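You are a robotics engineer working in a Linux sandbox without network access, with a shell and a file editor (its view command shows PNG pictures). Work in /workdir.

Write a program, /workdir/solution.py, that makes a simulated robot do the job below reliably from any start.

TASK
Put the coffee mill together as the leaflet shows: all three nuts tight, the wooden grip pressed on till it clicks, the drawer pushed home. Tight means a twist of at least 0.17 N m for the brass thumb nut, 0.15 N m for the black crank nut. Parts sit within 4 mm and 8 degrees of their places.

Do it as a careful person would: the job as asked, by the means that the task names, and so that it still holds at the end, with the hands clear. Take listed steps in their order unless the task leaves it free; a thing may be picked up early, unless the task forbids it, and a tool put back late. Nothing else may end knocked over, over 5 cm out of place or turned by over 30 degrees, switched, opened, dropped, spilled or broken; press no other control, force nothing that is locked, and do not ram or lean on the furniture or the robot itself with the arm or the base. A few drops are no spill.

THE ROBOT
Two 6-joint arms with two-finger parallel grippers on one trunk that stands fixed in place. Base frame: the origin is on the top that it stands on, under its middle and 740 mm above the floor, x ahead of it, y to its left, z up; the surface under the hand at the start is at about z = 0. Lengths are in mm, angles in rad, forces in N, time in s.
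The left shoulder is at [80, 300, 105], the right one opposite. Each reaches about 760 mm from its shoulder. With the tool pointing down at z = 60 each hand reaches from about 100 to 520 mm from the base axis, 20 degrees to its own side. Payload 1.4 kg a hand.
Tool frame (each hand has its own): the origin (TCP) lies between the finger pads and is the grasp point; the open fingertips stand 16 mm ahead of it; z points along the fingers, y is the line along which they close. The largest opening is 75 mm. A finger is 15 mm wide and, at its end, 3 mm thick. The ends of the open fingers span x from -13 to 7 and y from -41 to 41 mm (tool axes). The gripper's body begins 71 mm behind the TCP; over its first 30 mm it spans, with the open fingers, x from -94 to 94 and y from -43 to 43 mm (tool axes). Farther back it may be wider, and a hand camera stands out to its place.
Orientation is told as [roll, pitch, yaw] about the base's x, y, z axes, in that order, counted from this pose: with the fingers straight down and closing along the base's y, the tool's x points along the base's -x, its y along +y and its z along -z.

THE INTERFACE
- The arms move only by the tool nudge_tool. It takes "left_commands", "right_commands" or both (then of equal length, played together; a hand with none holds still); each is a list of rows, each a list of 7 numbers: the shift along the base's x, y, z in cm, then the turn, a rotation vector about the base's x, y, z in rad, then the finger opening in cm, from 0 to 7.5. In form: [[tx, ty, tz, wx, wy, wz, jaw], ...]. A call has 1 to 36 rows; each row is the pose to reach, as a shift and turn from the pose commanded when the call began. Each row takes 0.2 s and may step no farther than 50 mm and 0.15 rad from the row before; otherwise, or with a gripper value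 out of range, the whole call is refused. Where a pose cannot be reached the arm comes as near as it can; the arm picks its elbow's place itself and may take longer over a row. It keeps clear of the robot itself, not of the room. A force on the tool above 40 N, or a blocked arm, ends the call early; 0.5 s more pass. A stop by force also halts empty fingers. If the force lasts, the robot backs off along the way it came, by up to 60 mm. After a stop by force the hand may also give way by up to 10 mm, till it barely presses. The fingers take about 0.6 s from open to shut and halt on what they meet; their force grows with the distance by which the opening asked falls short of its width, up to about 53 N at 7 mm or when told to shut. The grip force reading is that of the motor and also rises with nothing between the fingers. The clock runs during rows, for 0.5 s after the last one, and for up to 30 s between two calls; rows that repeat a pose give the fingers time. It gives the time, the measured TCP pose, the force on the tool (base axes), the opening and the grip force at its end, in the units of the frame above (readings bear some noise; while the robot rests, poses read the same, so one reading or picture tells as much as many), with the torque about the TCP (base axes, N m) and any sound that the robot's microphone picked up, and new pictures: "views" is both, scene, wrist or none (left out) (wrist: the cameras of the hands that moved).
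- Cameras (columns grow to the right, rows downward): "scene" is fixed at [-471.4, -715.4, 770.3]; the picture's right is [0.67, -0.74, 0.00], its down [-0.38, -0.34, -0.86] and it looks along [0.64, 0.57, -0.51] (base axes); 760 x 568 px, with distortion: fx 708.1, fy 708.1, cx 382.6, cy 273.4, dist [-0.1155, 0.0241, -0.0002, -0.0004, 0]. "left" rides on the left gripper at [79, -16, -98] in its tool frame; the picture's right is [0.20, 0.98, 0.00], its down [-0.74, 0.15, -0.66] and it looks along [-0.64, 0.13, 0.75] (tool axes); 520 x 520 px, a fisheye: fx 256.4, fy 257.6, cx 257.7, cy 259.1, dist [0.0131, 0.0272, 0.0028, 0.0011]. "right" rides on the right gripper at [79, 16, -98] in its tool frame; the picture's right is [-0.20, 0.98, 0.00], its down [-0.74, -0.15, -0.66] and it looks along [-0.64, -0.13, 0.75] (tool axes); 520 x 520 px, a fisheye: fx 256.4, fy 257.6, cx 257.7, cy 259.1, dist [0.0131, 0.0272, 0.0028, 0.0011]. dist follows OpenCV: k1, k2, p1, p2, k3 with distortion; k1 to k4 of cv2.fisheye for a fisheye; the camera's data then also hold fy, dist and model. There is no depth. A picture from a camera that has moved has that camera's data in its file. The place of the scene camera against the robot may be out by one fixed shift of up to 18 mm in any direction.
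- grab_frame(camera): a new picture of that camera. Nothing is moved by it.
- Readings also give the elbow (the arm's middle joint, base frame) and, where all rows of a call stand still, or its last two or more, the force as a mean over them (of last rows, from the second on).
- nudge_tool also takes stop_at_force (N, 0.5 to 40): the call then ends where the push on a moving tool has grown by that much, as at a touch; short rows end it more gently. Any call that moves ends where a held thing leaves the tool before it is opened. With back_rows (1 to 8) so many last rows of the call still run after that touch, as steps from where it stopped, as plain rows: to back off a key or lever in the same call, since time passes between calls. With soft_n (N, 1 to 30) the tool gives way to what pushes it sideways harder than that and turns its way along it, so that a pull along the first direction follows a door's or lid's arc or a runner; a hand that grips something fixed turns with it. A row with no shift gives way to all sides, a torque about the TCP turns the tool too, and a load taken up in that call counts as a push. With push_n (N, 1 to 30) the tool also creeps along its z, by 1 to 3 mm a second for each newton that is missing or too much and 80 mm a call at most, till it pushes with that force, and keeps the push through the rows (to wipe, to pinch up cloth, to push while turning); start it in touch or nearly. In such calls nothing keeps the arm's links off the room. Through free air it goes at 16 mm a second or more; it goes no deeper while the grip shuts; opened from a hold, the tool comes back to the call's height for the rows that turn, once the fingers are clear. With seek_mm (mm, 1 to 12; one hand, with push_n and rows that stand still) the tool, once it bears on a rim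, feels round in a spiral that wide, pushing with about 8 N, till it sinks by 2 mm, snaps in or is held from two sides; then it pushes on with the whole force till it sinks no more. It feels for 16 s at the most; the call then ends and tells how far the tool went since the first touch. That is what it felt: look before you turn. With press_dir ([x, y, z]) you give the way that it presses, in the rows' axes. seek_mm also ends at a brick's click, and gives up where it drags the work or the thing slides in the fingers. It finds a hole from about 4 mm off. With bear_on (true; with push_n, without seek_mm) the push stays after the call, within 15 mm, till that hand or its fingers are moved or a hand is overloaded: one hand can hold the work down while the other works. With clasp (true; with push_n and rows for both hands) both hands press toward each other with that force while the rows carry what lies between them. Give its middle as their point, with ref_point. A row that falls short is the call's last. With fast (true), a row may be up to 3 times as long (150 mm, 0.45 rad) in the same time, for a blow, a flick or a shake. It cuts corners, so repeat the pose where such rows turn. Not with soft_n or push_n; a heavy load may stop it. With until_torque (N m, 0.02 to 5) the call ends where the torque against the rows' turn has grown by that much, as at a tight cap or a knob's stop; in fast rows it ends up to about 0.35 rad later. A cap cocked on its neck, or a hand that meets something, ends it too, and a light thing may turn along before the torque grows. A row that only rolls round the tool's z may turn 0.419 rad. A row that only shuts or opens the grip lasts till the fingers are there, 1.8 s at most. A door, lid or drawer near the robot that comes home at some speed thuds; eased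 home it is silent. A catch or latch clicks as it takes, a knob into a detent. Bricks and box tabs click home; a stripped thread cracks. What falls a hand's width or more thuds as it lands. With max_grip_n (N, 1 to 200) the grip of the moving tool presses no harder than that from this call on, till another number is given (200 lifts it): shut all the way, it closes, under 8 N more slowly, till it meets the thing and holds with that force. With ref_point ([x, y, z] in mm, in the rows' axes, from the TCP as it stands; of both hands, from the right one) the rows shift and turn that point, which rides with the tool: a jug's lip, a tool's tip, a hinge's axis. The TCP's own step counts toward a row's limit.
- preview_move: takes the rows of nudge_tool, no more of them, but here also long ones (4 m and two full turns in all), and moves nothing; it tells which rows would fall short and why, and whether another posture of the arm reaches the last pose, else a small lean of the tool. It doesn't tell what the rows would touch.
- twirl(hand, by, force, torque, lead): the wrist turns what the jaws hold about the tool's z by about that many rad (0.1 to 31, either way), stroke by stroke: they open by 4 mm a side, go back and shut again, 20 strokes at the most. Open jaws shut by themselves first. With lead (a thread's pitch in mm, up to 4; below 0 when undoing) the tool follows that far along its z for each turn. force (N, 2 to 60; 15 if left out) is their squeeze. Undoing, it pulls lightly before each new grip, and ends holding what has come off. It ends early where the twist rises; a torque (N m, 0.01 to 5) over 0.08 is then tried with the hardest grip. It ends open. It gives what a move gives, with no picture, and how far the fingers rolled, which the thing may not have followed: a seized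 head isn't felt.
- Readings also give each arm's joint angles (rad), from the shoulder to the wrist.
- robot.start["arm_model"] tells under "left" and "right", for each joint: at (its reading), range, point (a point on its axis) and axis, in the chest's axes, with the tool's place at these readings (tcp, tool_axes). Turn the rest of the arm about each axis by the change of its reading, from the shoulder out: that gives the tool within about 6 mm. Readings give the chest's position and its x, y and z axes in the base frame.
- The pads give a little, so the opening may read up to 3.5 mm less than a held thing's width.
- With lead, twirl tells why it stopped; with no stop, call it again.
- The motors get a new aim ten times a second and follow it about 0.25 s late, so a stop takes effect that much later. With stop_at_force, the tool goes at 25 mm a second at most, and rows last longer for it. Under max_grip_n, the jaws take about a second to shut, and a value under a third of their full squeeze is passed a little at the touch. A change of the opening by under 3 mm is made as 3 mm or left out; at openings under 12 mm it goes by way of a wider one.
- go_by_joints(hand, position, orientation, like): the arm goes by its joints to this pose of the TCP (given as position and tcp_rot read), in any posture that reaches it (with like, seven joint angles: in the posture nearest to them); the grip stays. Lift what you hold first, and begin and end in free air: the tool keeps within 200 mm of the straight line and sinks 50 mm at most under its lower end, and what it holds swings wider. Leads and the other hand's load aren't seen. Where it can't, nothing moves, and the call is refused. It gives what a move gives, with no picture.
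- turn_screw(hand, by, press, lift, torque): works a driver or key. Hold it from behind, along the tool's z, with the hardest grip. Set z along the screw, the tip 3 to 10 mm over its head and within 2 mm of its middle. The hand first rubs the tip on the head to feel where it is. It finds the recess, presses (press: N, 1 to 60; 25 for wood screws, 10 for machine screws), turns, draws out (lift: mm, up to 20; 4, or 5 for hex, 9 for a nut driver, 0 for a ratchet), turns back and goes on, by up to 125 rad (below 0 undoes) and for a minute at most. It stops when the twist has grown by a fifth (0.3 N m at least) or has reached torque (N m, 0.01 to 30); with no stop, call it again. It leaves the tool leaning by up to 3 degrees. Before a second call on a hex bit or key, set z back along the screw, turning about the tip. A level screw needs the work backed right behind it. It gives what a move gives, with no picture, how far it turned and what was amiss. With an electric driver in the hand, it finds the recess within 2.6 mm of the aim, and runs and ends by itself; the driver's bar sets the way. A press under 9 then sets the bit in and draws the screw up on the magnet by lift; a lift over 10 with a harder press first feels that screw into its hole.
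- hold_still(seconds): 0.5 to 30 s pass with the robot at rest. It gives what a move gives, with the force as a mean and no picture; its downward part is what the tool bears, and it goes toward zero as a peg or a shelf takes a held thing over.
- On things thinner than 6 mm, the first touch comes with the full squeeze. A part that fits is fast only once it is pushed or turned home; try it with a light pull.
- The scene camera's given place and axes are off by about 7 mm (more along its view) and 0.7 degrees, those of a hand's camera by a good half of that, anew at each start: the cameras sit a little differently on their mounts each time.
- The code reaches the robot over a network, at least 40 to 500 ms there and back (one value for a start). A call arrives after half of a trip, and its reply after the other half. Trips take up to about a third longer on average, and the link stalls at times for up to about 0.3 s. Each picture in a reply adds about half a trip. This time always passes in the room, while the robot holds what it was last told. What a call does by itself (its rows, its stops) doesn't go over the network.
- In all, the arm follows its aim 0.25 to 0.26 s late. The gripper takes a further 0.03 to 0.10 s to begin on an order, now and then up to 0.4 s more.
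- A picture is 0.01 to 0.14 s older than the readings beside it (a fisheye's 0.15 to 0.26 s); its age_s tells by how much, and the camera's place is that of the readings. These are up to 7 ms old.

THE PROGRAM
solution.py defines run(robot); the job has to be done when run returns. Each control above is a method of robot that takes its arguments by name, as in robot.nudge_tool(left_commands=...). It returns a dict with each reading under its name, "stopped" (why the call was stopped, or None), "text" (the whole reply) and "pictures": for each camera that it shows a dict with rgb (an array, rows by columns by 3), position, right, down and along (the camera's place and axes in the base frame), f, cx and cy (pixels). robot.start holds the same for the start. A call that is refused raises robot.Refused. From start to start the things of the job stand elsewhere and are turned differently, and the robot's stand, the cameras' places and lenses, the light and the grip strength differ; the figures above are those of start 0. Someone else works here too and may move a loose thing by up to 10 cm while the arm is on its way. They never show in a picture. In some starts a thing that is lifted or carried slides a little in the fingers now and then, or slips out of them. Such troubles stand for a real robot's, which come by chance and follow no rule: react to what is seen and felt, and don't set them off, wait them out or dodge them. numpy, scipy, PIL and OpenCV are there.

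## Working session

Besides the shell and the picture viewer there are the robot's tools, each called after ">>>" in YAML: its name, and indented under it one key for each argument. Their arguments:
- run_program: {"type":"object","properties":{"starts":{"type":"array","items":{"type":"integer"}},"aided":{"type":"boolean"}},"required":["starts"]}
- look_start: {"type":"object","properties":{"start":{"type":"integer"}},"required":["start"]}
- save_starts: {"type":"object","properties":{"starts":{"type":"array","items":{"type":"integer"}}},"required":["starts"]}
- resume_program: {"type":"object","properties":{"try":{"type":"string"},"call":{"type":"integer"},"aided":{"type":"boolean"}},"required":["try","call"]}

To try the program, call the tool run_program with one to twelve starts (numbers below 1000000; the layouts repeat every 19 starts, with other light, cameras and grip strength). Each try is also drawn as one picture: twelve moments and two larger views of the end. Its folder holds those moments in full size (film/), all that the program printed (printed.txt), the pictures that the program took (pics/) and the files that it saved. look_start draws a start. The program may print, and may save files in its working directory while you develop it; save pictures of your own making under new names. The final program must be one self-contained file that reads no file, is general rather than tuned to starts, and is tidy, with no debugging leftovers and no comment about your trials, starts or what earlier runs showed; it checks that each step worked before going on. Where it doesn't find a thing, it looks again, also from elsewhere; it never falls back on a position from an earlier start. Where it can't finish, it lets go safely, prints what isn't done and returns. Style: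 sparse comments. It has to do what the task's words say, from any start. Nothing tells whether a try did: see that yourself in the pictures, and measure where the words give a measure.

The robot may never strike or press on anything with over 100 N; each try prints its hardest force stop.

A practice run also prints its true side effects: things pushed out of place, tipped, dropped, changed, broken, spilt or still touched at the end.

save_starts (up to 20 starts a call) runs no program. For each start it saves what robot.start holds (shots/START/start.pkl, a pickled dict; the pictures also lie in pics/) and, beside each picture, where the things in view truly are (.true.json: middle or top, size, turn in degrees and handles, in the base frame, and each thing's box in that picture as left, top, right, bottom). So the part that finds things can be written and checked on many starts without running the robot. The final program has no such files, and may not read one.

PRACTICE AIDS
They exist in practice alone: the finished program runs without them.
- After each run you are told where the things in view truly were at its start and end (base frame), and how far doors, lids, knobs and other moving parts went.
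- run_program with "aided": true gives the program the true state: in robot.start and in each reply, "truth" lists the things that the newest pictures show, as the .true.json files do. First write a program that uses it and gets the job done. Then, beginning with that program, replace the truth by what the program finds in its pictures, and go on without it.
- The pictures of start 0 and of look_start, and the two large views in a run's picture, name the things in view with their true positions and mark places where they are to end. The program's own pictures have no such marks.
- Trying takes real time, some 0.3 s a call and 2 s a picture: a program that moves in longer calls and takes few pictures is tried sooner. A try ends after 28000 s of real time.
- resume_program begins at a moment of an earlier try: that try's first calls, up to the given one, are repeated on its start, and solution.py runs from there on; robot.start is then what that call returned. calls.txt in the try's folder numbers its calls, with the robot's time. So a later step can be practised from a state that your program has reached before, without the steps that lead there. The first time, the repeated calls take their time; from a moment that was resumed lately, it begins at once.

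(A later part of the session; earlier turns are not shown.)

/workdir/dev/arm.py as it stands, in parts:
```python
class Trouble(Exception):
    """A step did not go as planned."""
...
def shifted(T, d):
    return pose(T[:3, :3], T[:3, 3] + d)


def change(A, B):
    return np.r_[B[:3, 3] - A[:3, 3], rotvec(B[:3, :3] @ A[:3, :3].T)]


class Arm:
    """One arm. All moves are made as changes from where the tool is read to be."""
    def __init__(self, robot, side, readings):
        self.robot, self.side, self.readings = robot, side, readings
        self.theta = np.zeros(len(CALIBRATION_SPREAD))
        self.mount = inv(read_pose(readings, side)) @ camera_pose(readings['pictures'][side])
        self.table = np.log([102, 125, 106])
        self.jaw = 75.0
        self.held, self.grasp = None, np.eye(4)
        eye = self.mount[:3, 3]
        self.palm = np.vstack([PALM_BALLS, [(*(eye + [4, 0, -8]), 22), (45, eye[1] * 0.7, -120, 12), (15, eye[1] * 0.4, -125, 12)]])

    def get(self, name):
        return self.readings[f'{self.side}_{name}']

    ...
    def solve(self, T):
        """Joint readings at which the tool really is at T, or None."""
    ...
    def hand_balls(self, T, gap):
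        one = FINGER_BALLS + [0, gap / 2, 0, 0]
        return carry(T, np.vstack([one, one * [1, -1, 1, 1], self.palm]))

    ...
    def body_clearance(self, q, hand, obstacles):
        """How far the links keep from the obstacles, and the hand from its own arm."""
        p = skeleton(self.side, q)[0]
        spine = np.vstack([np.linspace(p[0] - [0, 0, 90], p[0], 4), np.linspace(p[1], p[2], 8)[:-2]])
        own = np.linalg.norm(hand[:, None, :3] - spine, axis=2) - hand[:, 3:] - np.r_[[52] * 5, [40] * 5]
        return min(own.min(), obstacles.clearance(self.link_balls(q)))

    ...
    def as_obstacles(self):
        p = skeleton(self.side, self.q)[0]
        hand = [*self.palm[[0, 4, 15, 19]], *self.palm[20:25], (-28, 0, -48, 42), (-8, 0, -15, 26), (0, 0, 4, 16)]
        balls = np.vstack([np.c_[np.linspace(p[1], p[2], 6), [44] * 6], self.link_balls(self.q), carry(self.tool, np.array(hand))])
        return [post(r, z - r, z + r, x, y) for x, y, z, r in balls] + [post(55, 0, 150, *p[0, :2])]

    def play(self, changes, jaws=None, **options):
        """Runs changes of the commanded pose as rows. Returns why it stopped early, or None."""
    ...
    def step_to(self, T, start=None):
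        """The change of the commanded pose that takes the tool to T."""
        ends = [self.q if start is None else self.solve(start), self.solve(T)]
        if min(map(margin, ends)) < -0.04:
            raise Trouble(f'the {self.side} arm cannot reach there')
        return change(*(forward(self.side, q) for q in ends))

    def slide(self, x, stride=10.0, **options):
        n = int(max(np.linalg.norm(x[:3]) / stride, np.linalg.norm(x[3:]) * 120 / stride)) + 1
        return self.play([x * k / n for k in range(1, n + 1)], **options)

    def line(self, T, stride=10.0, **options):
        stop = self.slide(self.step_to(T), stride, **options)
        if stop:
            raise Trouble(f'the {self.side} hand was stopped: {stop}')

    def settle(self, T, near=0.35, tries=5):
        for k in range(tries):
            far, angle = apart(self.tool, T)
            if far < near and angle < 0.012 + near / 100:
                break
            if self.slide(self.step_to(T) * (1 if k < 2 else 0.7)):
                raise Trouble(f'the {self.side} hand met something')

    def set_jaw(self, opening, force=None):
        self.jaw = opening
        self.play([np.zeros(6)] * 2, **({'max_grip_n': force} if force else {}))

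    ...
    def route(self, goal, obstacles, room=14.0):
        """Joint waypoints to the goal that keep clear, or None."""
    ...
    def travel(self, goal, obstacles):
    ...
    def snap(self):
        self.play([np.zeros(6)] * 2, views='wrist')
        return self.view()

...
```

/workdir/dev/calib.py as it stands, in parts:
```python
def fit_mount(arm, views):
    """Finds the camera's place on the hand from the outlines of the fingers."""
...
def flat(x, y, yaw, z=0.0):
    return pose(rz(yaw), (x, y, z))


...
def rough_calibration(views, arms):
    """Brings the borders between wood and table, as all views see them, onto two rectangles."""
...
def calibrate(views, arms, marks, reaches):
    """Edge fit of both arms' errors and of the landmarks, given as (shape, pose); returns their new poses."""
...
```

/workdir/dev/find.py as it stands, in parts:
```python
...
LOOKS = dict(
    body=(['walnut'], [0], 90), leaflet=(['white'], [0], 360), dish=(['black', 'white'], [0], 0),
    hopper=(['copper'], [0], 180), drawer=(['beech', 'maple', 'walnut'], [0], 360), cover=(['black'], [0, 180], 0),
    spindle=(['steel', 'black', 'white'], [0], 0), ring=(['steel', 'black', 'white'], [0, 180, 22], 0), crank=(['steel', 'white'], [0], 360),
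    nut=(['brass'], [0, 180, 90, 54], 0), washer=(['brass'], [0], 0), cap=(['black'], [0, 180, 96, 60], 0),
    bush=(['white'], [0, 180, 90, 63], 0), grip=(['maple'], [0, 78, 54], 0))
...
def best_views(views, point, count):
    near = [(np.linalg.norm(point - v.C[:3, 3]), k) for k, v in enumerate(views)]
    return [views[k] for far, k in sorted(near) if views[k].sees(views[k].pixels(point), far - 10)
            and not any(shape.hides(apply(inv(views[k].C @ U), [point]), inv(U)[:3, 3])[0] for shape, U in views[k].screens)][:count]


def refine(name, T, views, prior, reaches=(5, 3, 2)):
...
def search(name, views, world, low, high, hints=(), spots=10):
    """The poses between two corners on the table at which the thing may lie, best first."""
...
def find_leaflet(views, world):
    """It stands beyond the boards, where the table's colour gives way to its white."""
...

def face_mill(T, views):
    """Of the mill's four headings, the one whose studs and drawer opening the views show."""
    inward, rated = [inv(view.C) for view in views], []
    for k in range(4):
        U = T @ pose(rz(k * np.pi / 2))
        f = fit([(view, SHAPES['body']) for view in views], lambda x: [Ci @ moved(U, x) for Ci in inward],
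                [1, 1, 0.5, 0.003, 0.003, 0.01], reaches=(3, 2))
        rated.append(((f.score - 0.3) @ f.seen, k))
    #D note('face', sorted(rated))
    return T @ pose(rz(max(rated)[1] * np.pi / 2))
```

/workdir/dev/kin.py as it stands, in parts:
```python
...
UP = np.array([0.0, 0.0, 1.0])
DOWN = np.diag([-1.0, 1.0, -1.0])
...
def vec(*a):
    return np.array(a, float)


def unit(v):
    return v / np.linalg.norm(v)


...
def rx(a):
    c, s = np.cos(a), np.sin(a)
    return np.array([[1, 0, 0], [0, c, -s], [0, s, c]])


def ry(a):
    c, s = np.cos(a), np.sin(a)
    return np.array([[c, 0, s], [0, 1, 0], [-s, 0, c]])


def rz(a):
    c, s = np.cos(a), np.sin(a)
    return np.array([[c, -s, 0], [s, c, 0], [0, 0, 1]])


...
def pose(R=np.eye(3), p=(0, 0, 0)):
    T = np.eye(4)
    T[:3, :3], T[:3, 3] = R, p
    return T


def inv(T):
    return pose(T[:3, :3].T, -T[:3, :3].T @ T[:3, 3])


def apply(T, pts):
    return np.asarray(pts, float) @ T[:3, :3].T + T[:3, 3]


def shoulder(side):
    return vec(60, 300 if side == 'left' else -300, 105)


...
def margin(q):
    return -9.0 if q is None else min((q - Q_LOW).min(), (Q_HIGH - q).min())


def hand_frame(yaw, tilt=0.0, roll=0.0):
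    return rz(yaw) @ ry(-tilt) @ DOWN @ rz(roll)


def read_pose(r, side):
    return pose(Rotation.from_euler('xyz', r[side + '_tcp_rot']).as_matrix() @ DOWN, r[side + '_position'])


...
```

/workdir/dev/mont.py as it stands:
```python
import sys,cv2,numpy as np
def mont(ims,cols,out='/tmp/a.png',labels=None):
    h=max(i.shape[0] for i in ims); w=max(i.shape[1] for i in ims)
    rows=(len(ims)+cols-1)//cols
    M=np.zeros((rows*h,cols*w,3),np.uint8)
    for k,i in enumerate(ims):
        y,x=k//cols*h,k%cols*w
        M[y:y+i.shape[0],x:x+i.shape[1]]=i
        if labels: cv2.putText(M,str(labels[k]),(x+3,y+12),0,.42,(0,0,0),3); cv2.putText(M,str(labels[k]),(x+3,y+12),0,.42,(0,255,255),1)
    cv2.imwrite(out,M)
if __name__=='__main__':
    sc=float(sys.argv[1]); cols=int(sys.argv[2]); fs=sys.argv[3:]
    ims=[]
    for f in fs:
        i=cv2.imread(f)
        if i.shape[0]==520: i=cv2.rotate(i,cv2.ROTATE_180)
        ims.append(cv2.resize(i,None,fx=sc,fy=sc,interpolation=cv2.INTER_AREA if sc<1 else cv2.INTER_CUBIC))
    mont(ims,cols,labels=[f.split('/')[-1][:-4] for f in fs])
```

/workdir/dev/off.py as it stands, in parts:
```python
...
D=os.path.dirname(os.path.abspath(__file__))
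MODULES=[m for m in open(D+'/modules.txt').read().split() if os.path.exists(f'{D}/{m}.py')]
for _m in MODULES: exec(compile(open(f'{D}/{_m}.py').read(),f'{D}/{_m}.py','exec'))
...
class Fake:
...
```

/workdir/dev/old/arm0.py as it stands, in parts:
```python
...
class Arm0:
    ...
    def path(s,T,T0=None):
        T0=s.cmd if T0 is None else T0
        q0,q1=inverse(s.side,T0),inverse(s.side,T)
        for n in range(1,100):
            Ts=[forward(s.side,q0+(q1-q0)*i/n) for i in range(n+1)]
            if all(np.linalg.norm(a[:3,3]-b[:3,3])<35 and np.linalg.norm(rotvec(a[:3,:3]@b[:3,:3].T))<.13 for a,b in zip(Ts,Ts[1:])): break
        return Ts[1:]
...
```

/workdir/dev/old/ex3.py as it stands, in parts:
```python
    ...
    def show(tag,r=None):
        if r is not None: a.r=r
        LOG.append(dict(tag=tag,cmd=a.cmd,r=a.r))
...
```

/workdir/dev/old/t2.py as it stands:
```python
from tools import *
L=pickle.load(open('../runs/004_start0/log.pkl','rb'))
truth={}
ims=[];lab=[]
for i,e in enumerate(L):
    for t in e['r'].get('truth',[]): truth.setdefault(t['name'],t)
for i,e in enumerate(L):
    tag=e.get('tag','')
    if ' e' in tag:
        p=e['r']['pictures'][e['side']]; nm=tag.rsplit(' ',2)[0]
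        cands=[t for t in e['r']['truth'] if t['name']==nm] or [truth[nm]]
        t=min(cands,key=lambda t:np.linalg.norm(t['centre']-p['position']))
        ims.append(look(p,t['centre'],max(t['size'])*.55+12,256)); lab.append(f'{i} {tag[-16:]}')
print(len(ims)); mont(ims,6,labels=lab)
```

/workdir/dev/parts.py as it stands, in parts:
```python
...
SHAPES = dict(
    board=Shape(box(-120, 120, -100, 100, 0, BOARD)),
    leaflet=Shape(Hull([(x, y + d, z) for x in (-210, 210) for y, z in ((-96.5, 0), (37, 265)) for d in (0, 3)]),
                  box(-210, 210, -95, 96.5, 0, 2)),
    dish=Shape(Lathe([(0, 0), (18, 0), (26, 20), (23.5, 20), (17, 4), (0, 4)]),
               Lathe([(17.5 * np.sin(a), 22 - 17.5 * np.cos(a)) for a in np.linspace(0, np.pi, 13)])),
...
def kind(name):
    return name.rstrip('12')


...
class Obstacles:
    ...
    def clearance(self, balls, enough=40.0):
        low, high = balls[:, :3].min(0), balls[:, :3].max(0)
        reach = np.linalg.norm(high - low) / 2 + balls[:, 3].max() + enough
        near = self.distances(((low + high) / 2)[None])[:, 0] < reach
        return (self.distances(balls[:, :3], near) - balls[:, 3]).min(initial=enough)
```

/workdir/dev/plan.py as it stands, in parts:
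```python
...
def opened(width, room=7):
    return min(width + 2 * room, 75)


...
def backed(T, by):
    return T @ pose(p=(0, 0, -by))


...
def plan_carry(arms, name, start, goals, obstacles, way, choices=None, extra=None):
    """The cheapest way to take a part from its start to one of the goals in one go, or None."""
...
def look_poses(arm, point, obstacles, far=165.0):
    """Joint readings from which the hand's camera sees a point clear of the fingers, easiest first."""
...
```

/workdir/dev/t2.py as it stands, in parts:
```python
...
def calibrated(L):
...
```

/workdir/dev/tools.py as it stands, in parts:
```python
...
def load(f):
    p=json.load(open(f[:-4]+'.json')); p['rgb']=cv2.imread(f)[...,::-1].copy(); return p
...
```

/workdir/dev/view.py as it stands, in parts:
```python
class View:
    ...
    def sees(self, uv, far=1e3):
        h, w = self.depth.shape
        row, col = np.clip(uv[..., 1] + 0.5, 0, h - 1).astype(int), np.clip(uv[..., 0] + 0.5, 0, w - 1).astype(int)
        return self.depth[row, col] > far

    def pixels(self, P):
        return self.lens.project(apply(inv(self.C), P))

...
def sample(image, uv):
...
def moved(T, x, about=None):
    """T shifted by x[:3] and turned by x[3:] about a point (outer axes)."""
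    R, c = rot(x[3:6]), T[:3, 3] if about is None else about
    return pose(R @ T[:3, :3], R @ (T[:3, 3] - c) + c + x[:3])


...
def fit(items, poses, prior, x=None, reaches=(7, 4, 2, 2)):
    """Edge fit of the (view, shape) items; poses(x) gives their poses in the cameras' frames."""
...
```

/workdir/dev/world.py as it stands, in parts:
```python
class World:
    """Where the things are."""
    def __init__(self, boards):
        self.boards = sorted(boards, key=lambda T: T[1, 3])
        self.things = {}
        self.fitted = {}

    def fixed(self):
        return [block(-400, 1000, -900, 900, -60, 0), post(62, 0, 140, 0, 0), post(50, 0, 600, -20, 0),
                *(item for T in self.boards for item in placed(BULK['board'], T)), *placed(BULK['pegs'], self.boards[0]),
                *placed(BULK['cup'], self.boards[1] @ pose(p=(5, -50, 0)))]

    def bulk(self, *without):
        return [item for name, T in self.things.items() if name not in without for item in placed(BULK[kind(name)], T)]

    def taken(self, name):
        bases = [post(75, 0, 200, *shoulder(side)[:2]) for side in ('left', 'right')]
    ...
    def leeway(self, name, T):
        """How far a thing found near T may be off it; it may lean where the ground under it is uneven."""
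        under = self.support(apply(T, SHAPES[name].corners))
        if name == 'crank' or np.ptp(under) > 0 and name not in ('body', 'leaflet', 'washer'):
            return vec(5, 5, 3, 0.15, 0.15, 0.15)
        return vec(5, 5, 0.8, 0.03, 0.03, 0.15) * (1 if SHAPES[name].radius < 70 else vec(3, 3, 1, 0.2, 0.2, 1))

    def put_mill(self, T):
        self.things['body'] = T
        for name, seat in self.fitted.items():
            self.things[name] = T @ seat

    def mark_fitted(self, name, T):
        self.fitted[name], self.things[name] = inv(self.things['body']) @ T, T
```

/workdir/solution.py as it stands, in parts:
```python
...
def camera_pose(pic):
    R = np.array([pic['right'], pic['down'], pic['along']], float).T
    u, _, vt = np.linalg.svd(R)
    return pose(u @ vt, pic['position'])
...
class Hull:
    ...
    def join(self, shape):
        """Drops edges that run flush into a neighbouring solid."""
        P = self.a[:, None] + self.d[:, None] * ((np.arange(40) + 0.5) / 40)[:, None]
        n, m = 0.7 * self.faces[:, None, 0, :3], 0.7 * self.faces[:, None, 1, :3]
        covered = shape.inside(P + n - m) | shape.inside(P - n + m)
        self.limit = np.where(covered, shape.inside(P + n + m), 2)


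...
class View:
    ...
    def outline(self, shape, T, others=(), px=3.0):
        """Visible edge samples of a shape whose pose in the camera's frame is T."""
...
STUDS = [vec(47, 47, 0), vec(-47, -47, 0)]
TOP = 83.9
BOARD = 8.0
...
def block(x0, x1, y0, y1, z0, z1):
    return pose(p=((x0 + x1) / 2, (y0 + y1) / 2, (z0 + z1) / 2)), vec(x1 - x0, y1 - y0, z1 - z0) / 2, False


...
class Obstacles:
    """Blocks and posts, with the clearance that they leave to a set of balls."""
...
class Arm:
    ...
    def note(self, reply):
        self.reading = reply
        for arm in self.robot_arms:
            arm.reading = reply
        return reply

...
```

View /tmp/a.png

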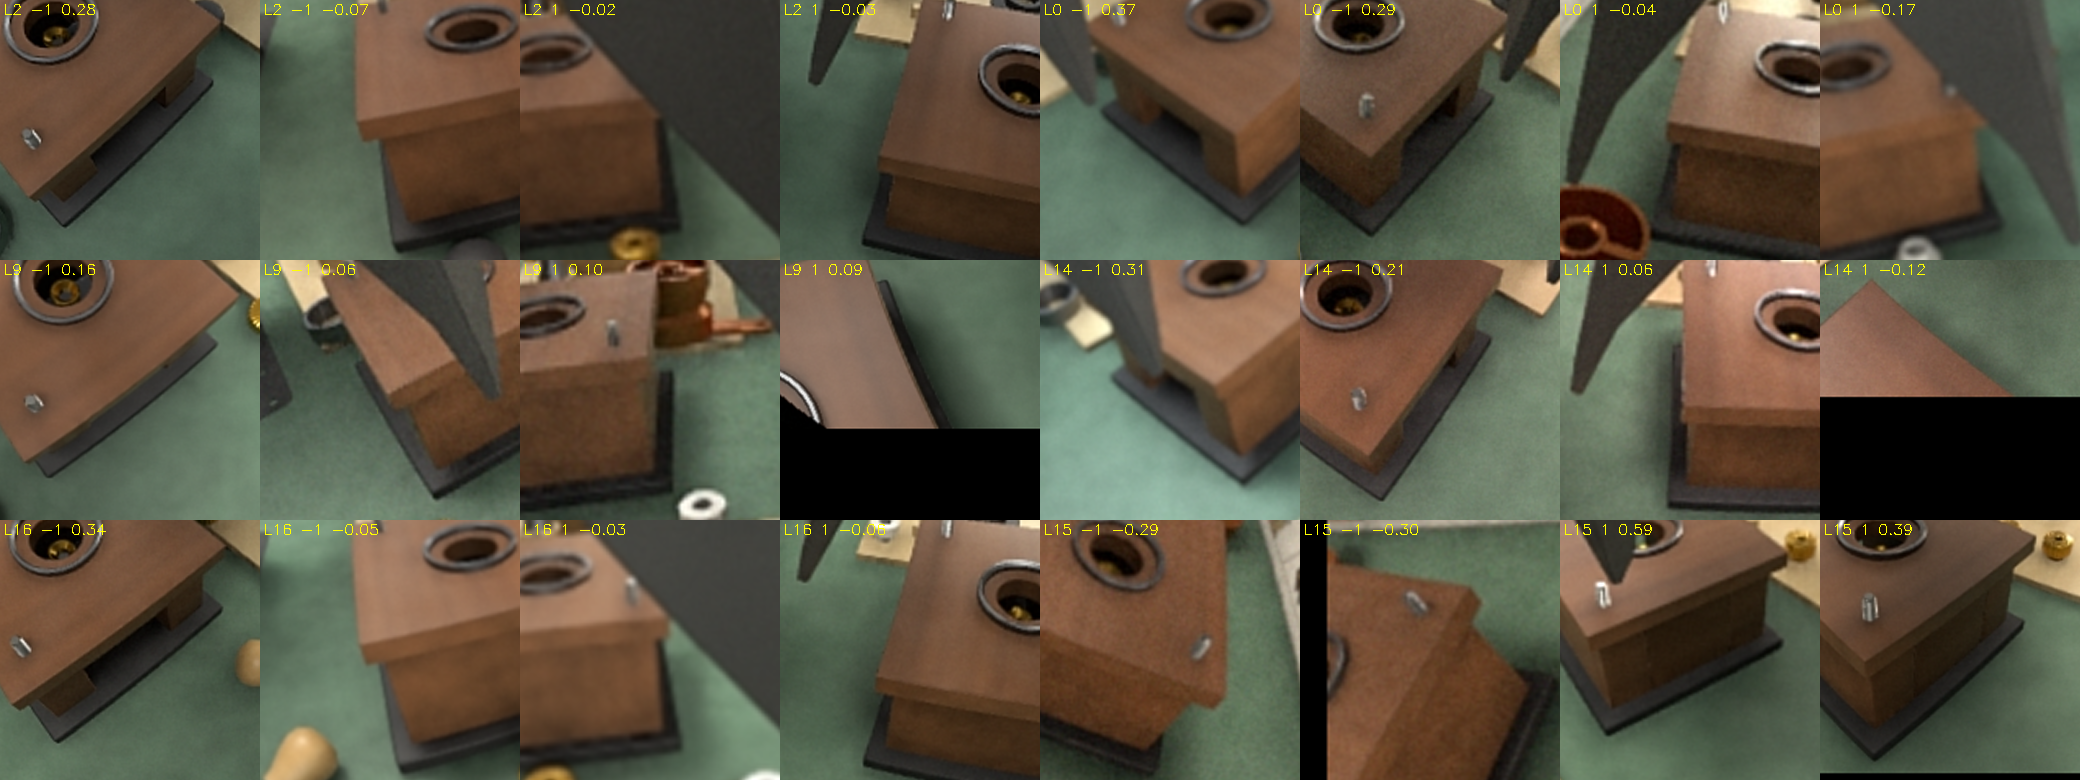

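```bash
cd /workdir/dev && python - <<'EOF'
s=open('find.py').read()
s=s[:s.index('def face_mill')]+'''def face_studs(T, views):
    """Of the mill's two ways to stand square, the one whose studs the views show."""
    def rating(U):
        f = fit([(view, SHAPES['body']) for view in views], lambda x: [inv(view.C) @ moved(U, x) for view in views],
                [1, 1, 0.5, 0.003, 0.003, 0.01], reaches=(3, 2))
        return (f.score - 0.3) @ f.seen

    return max((T, T @ pose(rz(np.pi / 2))), key=rating)


def facing(T, eye):
    return unit(apply(inv(T), eye) - [0, -57, 22])[1] * -1


def shows_opening(T, view):
    """Whether the mill's side at -y has the drawer's opening; None if the view cannot tell."""
    middle, sides = ([(x, -57.2, z) for x in xs for z in (15, 19, 23)] for xs in ((-14, -7, 0, 7, 14), (-48, -40, 40, 48)))
    uv = [view.pixels(apply(T, P)) for P in (middle, sides)]
    if facing(T, view.C[:3, 3]) < 0.3 or not all(view.sees(a).all() for a in uv):
        return None
    inner, outer = (np.median(sample(view.colour, a)[:, 0]) for a in uv)
    #D note('opening', inner, outer)
    return None if outer < 0.4 or 0.07 < outer - inner < 0.14 else bool(outer - inner > 0.1)
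'''
open('find.py','w').write(s)
EOF
cat > t10.py <<'EOF'
from t2 import *
for L in range(19):
    arms,views,tr,B,objs=calibrated(L); out=[]
    for k in (0,1):
      T=objs[0][1]@pose(rz(k*np.pi))
      for view in views:
        if shows_opening(T,view) is not None or facing(T,view.C[:3,3])>.3:
            middle, sides = ([(x, -57.2, z) for x in xs for z in (15, 19, 23)] for xs in ((-14, -7, 0, 7, 14), (-48, -40, 40, 48)))
            uv = [view.pixels(apply(T, P)) for P in (middle, sides)]
            if all(view.sees(a).all() for a in uv): out.append('%d:%s %.2f/%.2f'%(k,shows_opening(T,view),*(np.median(sample(view.colour, a)[:, 0]) for a in uv)))
    print(L,out)
EOF
OMP_NUM_THREADS=1 python t10.py
```

```text
0 ['0:True 0.21/0.45']
1 []
2 []
3 ['0:True 0.23/0.40']
4 ['0:None 0.21/0.39', '0:None 0.20/0.37', '0:True 0.24/0.48']
5 ['0:True 0.32/0.62', '0:True 0.30/0.61', '0:True 0.28/0.60', '0:True 0.32/0.63', '0:True 0.34/0.60', '1:False 0.58/0.56', '1:False 0.57/0.57']
6 ['0:True 0.24/0.46']
7 ['0:True 0.23/0.40', '0:True 0.24/0.48']
8 ['0:True 0.24/0.48']
9 []
10 ['0:True 0.20/0.41', '0:True 0.25/0.44']
11 ['0:True 0.25/0.61', '0:True 0.23/0.56', '0:True 0.29/0.60', '1:False 0.61/0.62', '1:False 0.61/0.63', '1:False 0.60/0.59', '1:False 0.62/0.62', '1:False 0.58/0.60']
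12 ['0:True 0.22/0.45']
13 ['0:True 0.24/0.52']
14 ['0:None 0.18/0.34']
15 ['1:None 0.39/0.36', '1:False 0.42/0.45', '1:False 0.55/0.52']
16 ['0:True 0.24/0.47']
17 ['0:True 0.30/0.56', '1:False 0.48/0.48', '1:False 0.52/0.52', '1:False 0.44/0.46']
18 ['0:True 0.29/0.58', '0:True 0.27/0.57', '0:True 0.24/0.56', '0:True 0.25/0.55', '1:False 0.57/0.56', '1:False 0.58/0.57']
```

```bash
cd /workdir/dev && sed -i 's/return None if outer < 0.4 or 0.07 < outer - inner < 0.14 else bool(outer - inner > 0.1)/return None if outer < 0.3 or 0.06 < outer - inner < 0.13 else bool(outer - inner > 0.1)/' find.py
cat > survey.py <<'EOF'
# Heading from the shoulder, distance, height, tilt, lean and roll of the right hand; the left one mirrors them.
SURVEY = [(0, 290, 200, 14, 0, 0), (-12, 170, 195, 12, 0, 0), (15, 210, 195, 10, -6, -75), (22, 330, 195, 18, -8, -60),
          (38, 400, 190, 24, 0, 0), (48, 330, 205, 38, 12, 20), (58, 240, 200, 12, 0, 0), (45, 260, 195, 10, 8, 70),
          (12, 300, 195, 14, 10, 65)]
UNKNOWN = [block(-300, 900, -900, 900, -50, 0), block(100, 420, -200, 520, 0, 125), block(480, 900, -300, 420, 0, 270)]
LOOSE = 'hopper drawer cover dish spindle ring crank washer nut1 nut2 cap bush grip'.split()


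def survey_pose(side, heading, distance, height, tilt, lean, roll):
    s = 1 if side == 'right' else -1
    heading, tilt, lean, roll = np.radians([s * heading, tilt, s * lean, s * roll])
    return pose(rz(heading) @ ry(-tilt) @ rx(lean) @ DOWN @ rz(-roll),
                shoulder(side) * [1, 1, 0] + rz(heading) @ vec(distance, 0, height))


def parked(side):
    return vec(0.75 if side == 'left' else -0.75, -0.25, 1.55, 1.2, 0, 0)


def middle(name, T):
    return apply(T, SHAPES[kind(name)].middle)


def tilt_of(T):
    return np.arccos(np.clip(T[2, 2], -1, 1))


def tidy(name, T):
    """A round thing's pose with its y axis level."""
    if LOOKS[kind(name)][2]:
        return T
    return pose(rz(np.arctan2(T[1, 2], T[0, 2])) @ ry(tilt_of(T)), T[:3, 3])


class Lookout:
    """Both arms, and what their cameras find."""

    def __init__(self, robot):
        self.robot, self.readings = robot, dict(robot.start)
        self.arms = [Arm(robot, side, self.readings) for side in ('right', 'left')]
        self.world = None

    def other(self, arm):
        return self.arms[arm is self.arms[0]]

    def scene(self, *without):
        return self.world.fixed() + self.world.bulk(*without) if self.world else UNKNOWN

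    def obstacles(self, arm, *without):
        return Obstacles(self.scene(arm.held, *without) + self.other(arm).as_obstacles())

    def park(self, arm):
        if np.abs(arm.q - parked(arm.side)).max() > 0.1:
            arm.travel(parked(arm.side), self.obstacles(arm))

    def use(self, arm):
        self.park(self.other(arm))
        return arm

    def nearest(self, point):
        return min(self.arms, key=lambda arm: np.linalg.norm(point - shoulder(arm.side)))

    def sweep(self, arm):
        self.use(arm)
        views = []
        for k, place in enumerate(SURVEY):
            arm.jaw = (75, 50, 30)[k % 3]
            q = arm.solve(survey_pose(arm.side, *place))
            if margin(q) > 0 and arm.route(q, self.obstacles(arm)):
                arm.travel(q, self.obstacles(arm))
                views.append(arm.snap())
        return views

    def survey(self):
        first = [arm.view() for arm in self.arms]
        for arm in self.arms:
            arm.play([vec(-10, 0, 12, 0, 0, 0), vec(-20, 0, 40, 0, -0.12, 0), vec(-30, 0, 70, 0, -0.24, 0)])
        views = []
        for arm, view in zip(self.arms, first):
            seen = [view] + self.sweep(arm)
            fit_mount(arm, seen[:7])
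            views += map(arm.prepare, seen)
        marks = [(SHAPES['board'], T) for T in rough_calibration(views, self.arms)]
        world = World(calibrate(views, self.arms, marks, (8, 5, 3, 2))[0])
        mills = search('body', views, world, *world.region())
        if not mills:
            raise Trouble('the mill was not found')
        marks = [(SHAPES['board'], T) for T in world.boards] + [(SHAPES['body'], mills[0].pose)]
        *boards, mill = calibrate(views, self.arms, marks, (10, 8, 5, 3, 2, 2))[0]
        world = World(boards)
        world.put_mill(face_studs(flat(*mill[:2, 3], heading_of(mill)), best_views(views, middle('body', mill), 14)))
        for view in views:
            view.screens = [(SHAPES['body'], inv(view.C) @ world.things['body'])]
        world.things['leaflet'] = find_leaflet(views, world).pose
        for name in LOOSE:
            found = search(kind(name), views, world, *world.region(), hints=[world.cup] * (name == 'spindle'))
            #D note(name, found and (found[0].edge, middle(name, found[0].pose), np.degrees(tilt_of(found[0].pose))))
            if found and found[0].edge > 0.33:
                world.things[name] = tidy(name, found[0].pose)
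        self.world = world
        self.face_drawer(views)

    def face_drawer(self, views):
        """Settles on which of its two possible sides the mill has the drawer's opening."""
        ways = [self.world.things['body'] @ pose(rz(turn)) for turn in (0, np.pi)]
        for attempt in range(5):
            votes = [(shows_opening(T, view), k) for k, T in enumerate(ways) for view in views]
            votes = [k if seen else 1 - k for seen, k in votes if seen is not None]
            if votes:
                return self.world.put_mill(ways[int(np.mean(votes) > 0.5)])
            T = min(ways, key=lambda T: -T[0, 1])
            point = apply(T, (0, -75, 22))
            arm = self.nearest(point) if attempt % 2 == 0 else self.other(self.nearest(point))
            views = [self.look_at(arm, point, views[-1:], lambda eye: 12 * max(0.55 - facing(T, eye), 0))]
        raise Trouble("the drawer's opening was not found")

    def look_at(self, arm, point, before=(), rate=lambda eye: 0):
        """A picture of a point, from a place unlike those of the views before."""
        def cost(option):
            alike = [unit(option[2] - point) @ unit(view.C[:3, 3] - point) for view in before]
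            return option[0] + rate(option[2]) + 12 * max([a - 0.8 for a in alike] + [0])

        obstacles = self.obstacles(self.use(arm))
        for _, q, _ in sorted(look_poses(arm, point, obstacles), key=cost)[:6]:
            arm.jaw = arm.jaw if arm.held else 75
            if arm.route(q, obstacles):
                arm.travel(q, obstacles)
                return self.picture(arm)
        raise Trouble(f'the {arm.side} hand cannot look there')

    def picture(self, arm):
        view = arm.picture()
        view.screens = [(SHAPES['body'], inv(view.C) @ self.world.things['body'])]
        return view

    def locate(self, name, arm=None):
        """Looks for a loose thing where it was, then round about, then all over the table."""
        world, views = self.world, []
        T = world.things.get(name)
        if T is not None:
            centre = middle(name, T)
            arm = arm or self.nearest(centre)
            for reach in (45, 130, 130):
                views.append(self.look_at(arm, centre, views))
                found = search(kind(name), views, world.without(name), centre - reach, centre + reach, [T], 5)
                #D note('locate', name, [(round(f.edge, 2), round(f.merit, 1), int(np.degrees(tilt_of(f.pose)))) for f in found[:4]])
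                #D found and show(views[-1], {name: found[0].pose}, 'locate')
                if found and found[0].edge > 0.42:
                    world.things[name] = tidy(name, found[0].pose)
                    return world.things[name]
        world.things.pop(name, None)
        for arm in self.arms:
            views += map(arm.prepare, self.sweep(arm))
        found = search(kind(name), views, world, *world.region())
        if not found or found[0].edge < 0.33:
            raise Trouble(f'the {kind(name)} was not found')
        world.things[name] = tidy(name, found[0].pose)
        return world.things[name]
EOF
cat > job.py <<'EOF'
# Height of each part's seat on the mill, and how far above it the part is free.
SEATS = dict(ring=(83.9, 5), spindle=(59, 43), hopper=(83.3, 88), nut=(88.6, 9), bush=(125.3, 45), cover=(135.4, 35),
             crank=(147.3, 23), washer=(161, 9), cap=(162.3, 8), grip=(158.3, 18))
HELD_PLAY = vec(1.5, 0.4, 1.0, 0.015, 0.08, 0.02)
MILL_PLAY = vec(4, 4, 2, 0.008, 0.008, 0.03)


class Job(Lookout):
    def seats(self, name):
        mill = self.world.things['body']
        T = pose(p=UP * SEATS[kind(name)][0])
        if name == 'hopper':
            T = T @ pose(rz(np.pi / 4))
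        if kind(name) == 'nut':
            T = shifted(T, STUDS[int(name[3]) - 1])
        return mill @ T

    def plan(self, name, goals, way, arms=None, **options):
        obstacles = Obstacles(self.scene(name))
        return plan_carry(arms or self.arms, kind(name), self.world.things[name], goals, dict.fromkeys(self.arms, obstacles), way, **options)

    def pick(self, name, plan):
        arm, world, width = self.use(plan.arm), self.world, plan.grasp.width
        grasp = inv(world.things[name]) @ plan.pick
        arm.jaw = min(width + 36, 75)
        arm.travel(arm.solve(backed(plan.pick, 40)), self.obstacles(arm))
        view = self.picture(arm)
        found = refine(kind(name), world.things[name], [view], world.leeway(kind(name), world.things[name]) * 0.6, (7, 4, 2, 2))
        #D note('pre-grasp', name, found.edge, change(world.things[name], found.pose))
        #D show(view, {name: found.pose}, 'pregrasp')
        if found.edge < 0.35:
            raise Trouble(f'the {kind(name)} is no longer there')
        T = shifted(plan.pick, middle(name, found.pose) - middle(name, world.things[name]))
        if LOOKS[kind(name)][2]:
            T = found.pose @ grasp
        world.things[name] = T @ inv(grasp)
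        arm.jaw = opened(width)
        arm.settle(backed(T, 20), 0.8)
        arm.line(T, 5)
        arm.settle(T, 0.6, 3)
        arm.set_jaw(0, 40)
        #D note('gripped', name, arm.gap, width, change(T, arm.tool))
        if not width - 4.5 < arm.gap < width + 2:
            arm.set_jaw(opened(width))
            arm.line(backed(T, 40))
            raise Trouble(f'the {kind(name)} was missed')
        arm.held, arm.grasp = name, inv(world.things.pop(name)) @ arm.tool
        arm.grasp = arm.grasp @ pose(p=(0, apply(inv(arm.grasp), (0, 0, 0) if name != 'drawer' else (0, 20, 20))[1], 0))
        arm.line(shifted(arm.tool, UP * 35), 7)
        return arm

    def measure(self, arm, scale=1.0):
        """Fits the mill and the held part in a new picture."""
        view, world, tool = arm.picture(), self.world, arm.tool
        mill, part, inward = world.things['body'], inv(arm.grasp), inv(view.C)
        about = apply(mill, (0, 0, TOP))
        seats = dict(world.fitted, body=np.eye(4))

        def poses(x):
            U = inward @ moved(mill, x, about)
            return [U @ seat for seat in seats.values()] + [inward @ tool @ moved(part, x[6:], vec(0, 0, 6))]

        found = fit([(view, SHAPES[kind(name)]) for name in [*seats, arm.held]], poses, np.r_[MILL_PLAY, HELD_PLAY * scale], reaches=(8, 5, 3, 2, 2))
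        world.put_mill(moved(mill, found.x, about))
        arm.grasp = inv(moved(part, found.x[6:], vec(0, 0, 6)))
        #D note('measure', arm.held, found.x, found.score, found.seen, np.sqrt(np.diag(found.cov))[[0, 1, 2, 6, 7, 8]])
        #D show(view, {**{n: world.things[n] for n in seats}, arm.held: tool @ inv(arm.grasp)}, 'measure', middle(arm.held, tool @ inv(arm.grasp)), 60)
        return found

    def put_on(self, name):
        world, free = self.world, SEATS[kind(name)][1]
        self.locate(name)
        plan = self.plan(name, [self.seats(name)], UP * (free + 10))
        if plan is None:
            raise Trouble(f'there is no way to carry the {kind(name)}')
        #D note('plan', name, plan.arm.side, plan.cost, np.degrees(np.arccos(-plan.pick[2, 2])), np.degrees(np.arccos(-plan.place[2, 2])))
        seat = inv(world.things['body']) @ plan.place @ inv(plan.grasp.pose)
        arm = self.pick(name, plan._replace())
        arm.grasp = pose(rz(heading_of(plan.grasp.pose[:3, :3] @ arm.grasp[:3, :3].T))) @ arm.grasp

        def aim(height):
            return shifted(world.things['body'] @ seat @ arm.grasp, UP * height)

        arm.travel(arm.solve(aim(free + 12)), self.obstacles(arm))
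        self.measure(arm)
        for height in [free + 3] + [h for h in dict(hopper=[50, 16], spindle=[12]).get(name, [])]:
            arm.line(aim(height), 5)
            self.measure(arm, 0.5)
            arm.settle(aim(height))
        stop = arm.slide(arm.step_to(aim(-3)), 2, stop_at_force=8)
        #D note('down', name, stop, change(aim(0), arm.tool), arm.get('contact_force'))
        self.measure(arm, 0.5)
        #D note('   at', change(aim(0), arm.tool))
        arm.set_jaw(opened(plan.grasp.width, 4))
        arm.held = None
        world.mark_fitted(name, world.things['body'] @ seat)
        arm.line(shifted(arm.tool, UP * 30), 7)
        #D show(arm.picture(), {n: world.things[n] for n in ['body', *world.fitted]}, 'after', middle(name, world.things[name]), 70)


def run(robot):
    job = Job(robot)
    #D job = resumed(job)
    if not job.world:
        job.survey()
    for name in ['ring', 'spindle', 'hopper']:
        if name not in job.world.fitted:
            #D checkpoint(job, name)
            job.put_on(name)
    #D checkpoint(job, 'end')
EOF
python - <<'EOF'
s=open('world.py').read()
s=s.replace('''        self.fitted = {}
''','''        self.fitted = {}
        self.cup = self.boards[1] @ pose(p=(5, -50, BOARD))

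    def region(self):
        return (40, self.boards[0][1, 3] - 330), (540, self.boards[1][1, 3] + 230)

    def without(self, name):
        other = World(self.boards)
        other.things = {n: T for n, T in self.things.items() if n != name}
        return other
''')
open('world.py','w').write(s)
s=open('kin.py').read()
s=s.replace('''def shoulder(side):''','''def heading_of(T):
    return np.arctan2(T[1, 0], T[0, 0])


def shoulder(side):''')
open('kin.py','w').write(s)
EOF
echo "kin cam solids view parts arm calib find world plan survey job" > modules.txt
cat > dev.py <<'EOF'
import pickle, base64, time, traceback, zlib
np.set_printoptions(precision=2, suppress=True, linewidth=200)
_calls = [0]; _shown = [0]; _log = open('log.txt', 'w'); _truth = {}
def _fmt(a):
    if isinstance(a, (float, np.floating)): return '%.2f' % a
    if isinstance(a, tuple): return '(' + ' '.join(map(_fmt, a)) + ')'
    if isinstance(a, np.ndarray) and a.shape == (6,) and a.dtype == float and np.abs(a[3:]).max() < .5: return '%s%s' % (a[:3], np.degrees(a[3:]).round(1))
    return str(a)
def note(*a):
    print('[%d]' % _calls[0], *map(_fmt, a), file=_log, flush=True)
class Spy:
    def __init__(s, robot): s.robot, s.start, s.Refused = robot, robot.start, robot.Refused; s.f = open('trace.txt', 'w')
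    def __getattr__(s, name):
        def call(**kw):
            _calls[0] += 1
            r = getattr(s.robot, name)(**kw)
            side = kw.get('hand') or ('left' if 'left_commands' in kw else 'right')
            rows = kw.get(side + '_commands')
            print(_calls[0], name, side, rows and (len(rows), np.round(rows[-1], 2).tolist()), {k: v for k, v in kw.items() if 'commands' not in k},
                  *(r.get(side + '_' + k) for k in ('position', 'contact_force', 'torque', 'finger_gap')), r.get('stopped'),
                  {k: v for k, v in r.items() if k not in s.start and k not in ('stopped', 'pictures', 'truth', 'text') and 'mean' not in k}, file=s.f, flush=True)
            for t in r.get('truth', []): _truth[t['name'] + str(int(t['centre'][0] // 200 * 0))] = t
            s.last = r
            return r
        return call
def show(view, things, tag, centre=None, half=None, size=480):
    Ts = [(SHAPES[kind(n)], inv(view.C) @ T) for n, T in things.items()]
    name = list(things)[-1]
    if centre is None: centre, half = middle(name, things[name]), SHAPES[kind(name)].radius + 22
    c = view.pixels(centre); k = -size / 2 / (half * view.lens.f[0] / np.linalg.norm(centre - view.C[:3, 3]))
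    A = np.array([[k, 0, size / 2 - k * c[0]], [0, k, size / 2 - k * c[1]]])
    im = cv2.warpAffine(view.rgb[..., ::-1].astype(np.uint8), A, (size, size), flags=cv2.INTER_CUBIC)
    for s, T in Ts:
        l = view.outline(s, T, Ts)
        for (u, v), kd in zip(l.uv @ A[:, :2].T + A[:, 2], l.kind):
            if 0 <= u < size - 1 and 0 <= v < size - 1: im[int(v):int(v) + 2, int(u):int(u) + 2] = (255, 0, 255) if kd == 2 else (255, 255, 0)
    cv2.imwrite('o%04d_%s_%s.png' % (_calls[0], tag, name), im)
    pickle.dump((view.arm.side, view.q, view.gap, view.C, view.arm.mount, things, view.arm.held), open('o%04d_%s.pkl' % (_calls[0], tag), 'wb'))
def _strip(d, *no): return {k: v for k, v in d.items() if k not in no}
def checkpoint(job, tag):
    state = (_calls[0], _strip(vars(job), 'robot', 'readings', 'arms', 'world'), [_strip(vars(a), 'robot', 'readings') for a in job.arms], vars(job.world))
    open('state_%04d_%s.pkl' % (_calls[0], tag), 'wb').write(pickle.dumps(state)); note('---- checkpoint', tag)
def resumed(job):
    job.robot = Spy(job.robot)
    for a in job.arms: a.robot = job.robot
    if STATE:
        _calls[0], own, arms, world = pickle.loads(zlib.decompress(base64.b64decode(STATE)))
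        vars(job).update(own); job.world = World(world['boards']); vars(job.world).update(world)
        for a, d in zip(job.arms, arms): vars(a).update(d)
    return job
EOF
cat > build.py <<'EOF'
"""build.py final | dev [state.pkl] [extra.py]"""
import sys,re,os,base64,zlib
D=os.path.dirname(os.path.abspath(__file__)); a=sys.argv[1:]
parts=[open(f'{D}/{m}.py').read().strip('\n') for m in open(D+'/modules.txt').read().split()]
src='\n\n\n'.join(parts)+'\n'
if a[0]=='final': src=re.sub(r'(?m)^ *#D .*\n','',src)
else:
    st=[x for x in a if x.endswith('.pkl')]; ex=[x for x in a if x.endswith('.py')]
    src=src.replace('#D ','')+'\nSTATE=%r\n'%(base64.b64encode(zlib.compress(open(st[0],'rb').read())) if st else None)+open(D+'/dev.py').read()+''.join('\n'+open(x).read() for x in ex)
    if st: print('resume',st[0].split('/')[-2],int(st[0].split('state_')[1][:4]))
open(D+'/../solution.py','w').write(src); compile(src,'solution.py','exec'); print(len(src.splitlines()),'lines')
EOF
python - <<'EOF'
s=open('/workdir/dev/arm.py').read()
s=s.replace("self.mount = inv(read_pose(readings, side)) @ camera_pose(readings['pictures'][side])","pictures = readings['pictures']\n        #D pictures = pictures if side in pictures else {side: dict(right=(1, 0, 0), down=(0, 1, 0), along=(0, 0, 1), position=(0, 0, 0))}\n        self.mount = inv(read_pose(readings, side)) @ camera_pose(pictures[side])")
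open('/workdir/dev/arm.py','w').write(s)
EOF
python build.py dev
```

```text
1653 lines
```

>>> run_program:
  starts: [3]
  aided: true

```text
start 3: the program crashed; ended at 71 s after 40 calls; force stops 0; side effects: none; picture: runs/011_start3/film.png
truly, at the start (base frame, mm): coffee mill body middle [269.0, 71.0, 49.0], turned -93.0 degrees; ring burr middle [225.0, 187.0, 16.0], turned 28.0 degrees; burr spindle middle [230.0, 295.0, 64.0], turned -90.0 degrees; copper hopper middle [360.0, 247.0, 34.0], turned 150.0 degrees; spindle bush middle [185.0, -182.0, 17.0], turned -90.0 degrees; hopper cover middle [277.0, -110.0, 15.0], turned -90.0 degrees; mill crank middle [340.0, -177.0, 23.0], turned -90.0 degrees; brass washer middle [280.0, -245.0, 18.0], turned -90.0 degrees; grounds drawer middle [172.0, 389.0, 30.0], turned 175.0 degrees; brass thumb nut middle [342.0, -51.0, 18.0], turned -25.0 degrees; brass thumb nut middle [227.0, -184.0, 18.0], turned 37.0 degrees; black crank nut middle [282.0, -46.0, 20.0], turned -9.0 degrees; wooden crank grip middle [406.0, -174.0, 13.0], turned -83.0 degrees; table football ball middle [354.0, -357.0, 22.0], turned 106.0 degrees; small ball dish middle [354.0, -357.0, 10.0], turned -74.0 degrees; burr board middle [280.0, 300.0, 17.0], turned -90.0 degrees
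truly, at the end (base frame, mm): coffee mill body middle [269.0, 71.0, 49.0], turned -93.0 degrees; ring burr middle [225.0, 187.0, 16.0], turned 28.0 degrees; burr spindle middle [230.0, 295.0, 64.0], turned -90.0 degrees; copper hopper middle [360.0, 247.0, 34.0], turned 150.0 degrees; spindle bush middle [185.0, -182.0, 17.0], turned -90.0 degrees; hopper cover middle [277.0, -110.0, 15.0], turned -90.0 degrees; mill crank middle [340.0, -177.0, 23.0], turned -90.0 degrees; brass washer middle [280.0, -245.0, 18.0], turned -90.0 degrees; grounds drawer middle [172.0, 389.0, 30.0], turned 175.0 degrees; brass thumb nut middle [342.0, -51.0, 18.0], turned -25.0 degrees; brass thumb nut middle [227.0, -184.0, 18.0], turned 37.0 degrees; burr board middle [280.0, 300.0, 17.0], turned -90.0 degrees; coffee mill leaflet middle [568.0, 74.0, 133.0], turned -91.0 degrees; table football ball middle [354.0, -357.0, 22.0], turned 106.0 degrees; small ball dish middle [354.0, -357.0, 10.0], turned -74.0 degrees; red-striped towel middle [346.0, 521.0, 20.0], its own corners [[441.0, 598.0, 2.0], [374.0, 513.0, 1.0], [283.0, 443.0, 1.0], [299.0, 630.0, 1.0]], 24% lying open
Traceback (most recent call last):
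  File "solution.py", line 1596, in run
    job.survey()
    ~~~~~~~~~~^^
  File "solution.py", line 1432, in survey
    self.face_drawer(views)
    ~~~~~~~~~~~~~~~~^^^^^^^
  File "solution.py", line 1445, in face_drawer
    views = [self.look_at(arm, point, views[-1:], lambda eye: 12 * max(0.55 - facing(T, eye), 0))]
             ~~~~~~~~~~~~^^^^^^^^^^^^^^^^^^^^^^^^^^^^^^^^^^^^^^^^^^^^^^^^^^^^^^^^^^^^^^^^^^^^^^^^
  File "solution.py", line 1460, in look_at
    raise Trouble(f'the {arm.side} hand cannot look there')
<run_path>.Trouble: the left hand cannot look there
```

```bash
cd /workdir/runs/011_start3 && ls; cat log.txt; tail -3 trace.txt; wc -l ../../solution.py; sed -n 1,5p ../../solution.py
```

```text
calls.txt
film
film.png
log.txt
pics
printed.txt
solution.py
trace.txt
[40] hopper (0.45 [354.97 252.98  34.01] 0.30)
[40] drawer (0.56 [164.73 391.65  30.86] 11.96)
[40] cover (0.61 [ 276.27 -106.67   15.03] 0.33)
[40] dish (0.46 [ 356.21 -354.73   19.63] 2.20)
[40] spindle (0.41 [224.09 299.23  64.14] 0.34)
[40] ring (0.56 [220.29 190.79  17.34] 0.03)
[40] crank (0.54 [ 340.07 -173.23   22.36] 2.16)
[40] washer (0.52 [ 280.79 -241.46   17.3 ] 0.25)
[40] nut1 (0.51 [ 227.09 -180.99   18.32] 0.31)
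[40] nut2 (0.54 [341.44 -45.85  16.52] 0.38)
[40] cap (0.49 [280.37 -42.91  20.48] 2.53)
[40] bush (0.61 [ 184.71 -179.95   17.39] 1.78)
[40] grip (0.52 [ 403.89 -170.63   16.5 ] 55.95)
38 nudge_tool left (2, [0.0, 0.0, 0.0, 0.0, 0.0, 0.0, 5.0]) {'views': 'wrist'} [244.1, 116.6, 195.0] [-1.6, 2.1, -2.9] [-0.02, -0.05, 0.03] 50.0 None {"left joints allow a turn about the tool's z of": [0.873, -3.491]}
39 nudge_tool left (8, [10.93, 12.1, -0.0, -0.08, -0.02, 0.63, 3.0]) {} [350.5, 240.1, 194.1] [-2.7, -0.1, -2.7] [0.04, 0.03, 0.01] 29.9 None {"left joints allow a turn about the tool's z of": [0.873, -3.316]}
40 nudge_tool left (2, [0.0, 0.0, 0.0, 0.0, 0.0, 0.0, 3.0]) {'views': 'wrist'} [350.5, 240.0, 194.2] [-2.5, -0.3, -2.4] [0.04, 0.02, -0.03] 29.9 None {"left joints allow a turn about the tool's z of": [0.873, -3.316]}
1653 ../../solution.py
import numpy as np
import cv2
from collections import namedtuple
from functools import lru_cache
from scipy.spatial import ConvexHull
```

```bash
cd /workdir/dev && python - <<'EOF'
s=open('dev.py').read()
s=s.replace("vars(job.world))\n","job.world and vars(job.world), _strip(job.readings, 'pictures'))\n")
s=s.replace("_calls[0], own, arms, world = pickle.loads(zlib.decompress(base64.b64decode(STATE)))","_calls[0], own, arms, world, _ = pickle.loads(zlib.decompress(base64.b64decode(STATE)))")
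s=s.replace("def resumed(job):\n","_job = []\ndef resumed(job):\n    _job.append(job)\n")
s=s.replace("if k not in s.start and k not in ('stopped', 'pictures', 'truth', 'text') and 'mean' not in k}","if k not in _USUAL and 'mean' not in k and 'joints allow' not in k}")
s=s.replace("class Spy:","_USUAL = {'stopped', 'pictures', 'truth', 'text', 'clock', 'chest position', 'chest axes'} | {a + '_' + b for a in ('left', 'right') for b in ('position', 'tcp_rot', 'contact_force', 'torque', 'finger_gap', 'gripper_force', 'joint angles', 'elbow')}\nclass Spy:")
s+='''_run = run
def run(robot):
    try: _run(robot)
    except Exception:
        note(traceback.format_exc()); checkpoint(_job[0], 'crash'); print(''.join(traceback.format_exc().splitlines(True)[-6:]))
'''
open('dev.py','w').write(s)
s=open('off.py').read()
s+='''def note(*a): print(*a)
def load_job(path):
    n,own,arms,world,rd=pickle.load(open(path,'rb')); rd['pictures']={s:dict(right=(1,0,0),down=(0,1,0),along=(0,0,1),position=(0,0,0)) for s in('left','right')}
    job=Job(Fake(rd)); vars(job).update(own); job.world=World(world['boards']); vars(job.world).update(world)
    for a,d in zip(job.arms,arms): vars(a).update(d)
    return job
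'''
open('off.py','w').write(s)
EOF
cat > t10.py <<'EOF'
from t2 import *
arms,views,tr,B,objs=calibrated(3); w=World(B); w.things['leaflet']=find_leaflet(views,w).pose
for k,T in objs: w.things[k]=T
a=arms[1]; o=Obstacles(w.fixed()+w.bulk()); T=w.things['body']; p=apply(T,(0,-75,22))
lp=look_poses(a,p,o); print(len(lp),p)
for c,q,e in lp[:60:4]: print(round(c,2),q,e,facing(T,e).round(2),a.clearance(q,o).round(1), a.route(q,o) is not None)
EOF
OMP_NUM_THREADS=1 python t10.py
```

```text
0 [191.07  78.05  22.  ]
```

```bash
cd /workdir/dev && cat >> t10.py <<'EOF'
print(a.mount)
point=p;arm=a
outward = np.arctan2(*(point - shoulder(arm.side))[1::-1])
for reach in (165,205,255):
  for tilt in (0,15,30,45):
    for angle in (8,24):
        R = hand_frame(outward, np.radians(tilt))
        T = pose(R, point - R @ (arm.mount[:3, 3] + reach * ry(-np.radians(angle))[:, 2]))
        q=arm.solve(T); print(reach,tilt,angle,T[:3,3],round(margin(q),2),o.clearance(arm.hand_balls(T,75)).round(1), q is not None and arm.body_clearance(q,arm.hand_balls(T,75),o).round(1))
EOF
OMP_NUM_THREADS=1 python t10.py
```

```text
0 [191.07  78.05  22.  ]
[[  0.2   -0.74  -0.65  82.73]
 [  0.98   0.15   0.13 -13.82]
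 [ -0.    -0.66   0.75 -97.11]
 [  0.     0.     0.     1.  ]]
165 0 8 [233.37  33.61  88.29] 0.34 -11.5 40.0
165 0 24 [210.92  71.63  75.63] 0.44 -24.2 40.0
165 15 8 [223.61  50.14 101.5 ] 0.6 -3.4 40.0
165 15 24 [203.59  84.04  77.84] 0.69 -22.9 40.0
165 30 8 [212.44  69.05 109.29] 0.82 4.5 40.0
165 30 24 [196.22  96.52  76.25] 0.61 -21.6 29.1
165 45 8 [200.63  89.05 111.13] 0.54 11.5 28.9
165 45 24 [189.31 108.22  70.96] 0.34 -18.1 5.6
205 0 8 [230.53  38.41 127.9 ] 0.19 24.0 40.0
205 0 24 [202.64  85.64 112.17] 0.3 12.4 40.0
205 15 8 [215.66  63.6  138.32] 0.46 33.4 40.0
205 15 24 [190.79 105.71 108.93] 0.55 -0.4 40.0
205 30 8 [199.92  90.25 140.81] 0.68 32.1 40.0
205 30 24 [179.76 124.38  99.76] 0.63 -0.9 8.5
205 45 8 [184.39 116.55 135.2 ] 0.59 22.8 9.4
205 45 24 [170.32 140.37  85.3 ] 0.36 6.3 -33.2
255 0 8 [227.    44.4  177.41] -0.01 40.0 40.0
255 0 24 [192.3  103.15 157.85] 0.13 40.0 40.0
255 15 8 [205.72  80.42 184.34] 0.27 40.0 40.0
255 15 24 [174.79 132.81 147.79] 0.36 40.0 40.0
255 30 8 [184.27 116.76 180.21] 0.48 40.0 40.0
255 30 24 [159.19 159.21 129.15] 0.54 40.0 6.7
255 45 8 [164.08 150.94 165.3 ] 0.59 40.0 9.1
255 45 24 [146.58 180.57 103.22] 0.33 40.0 -56.0
```

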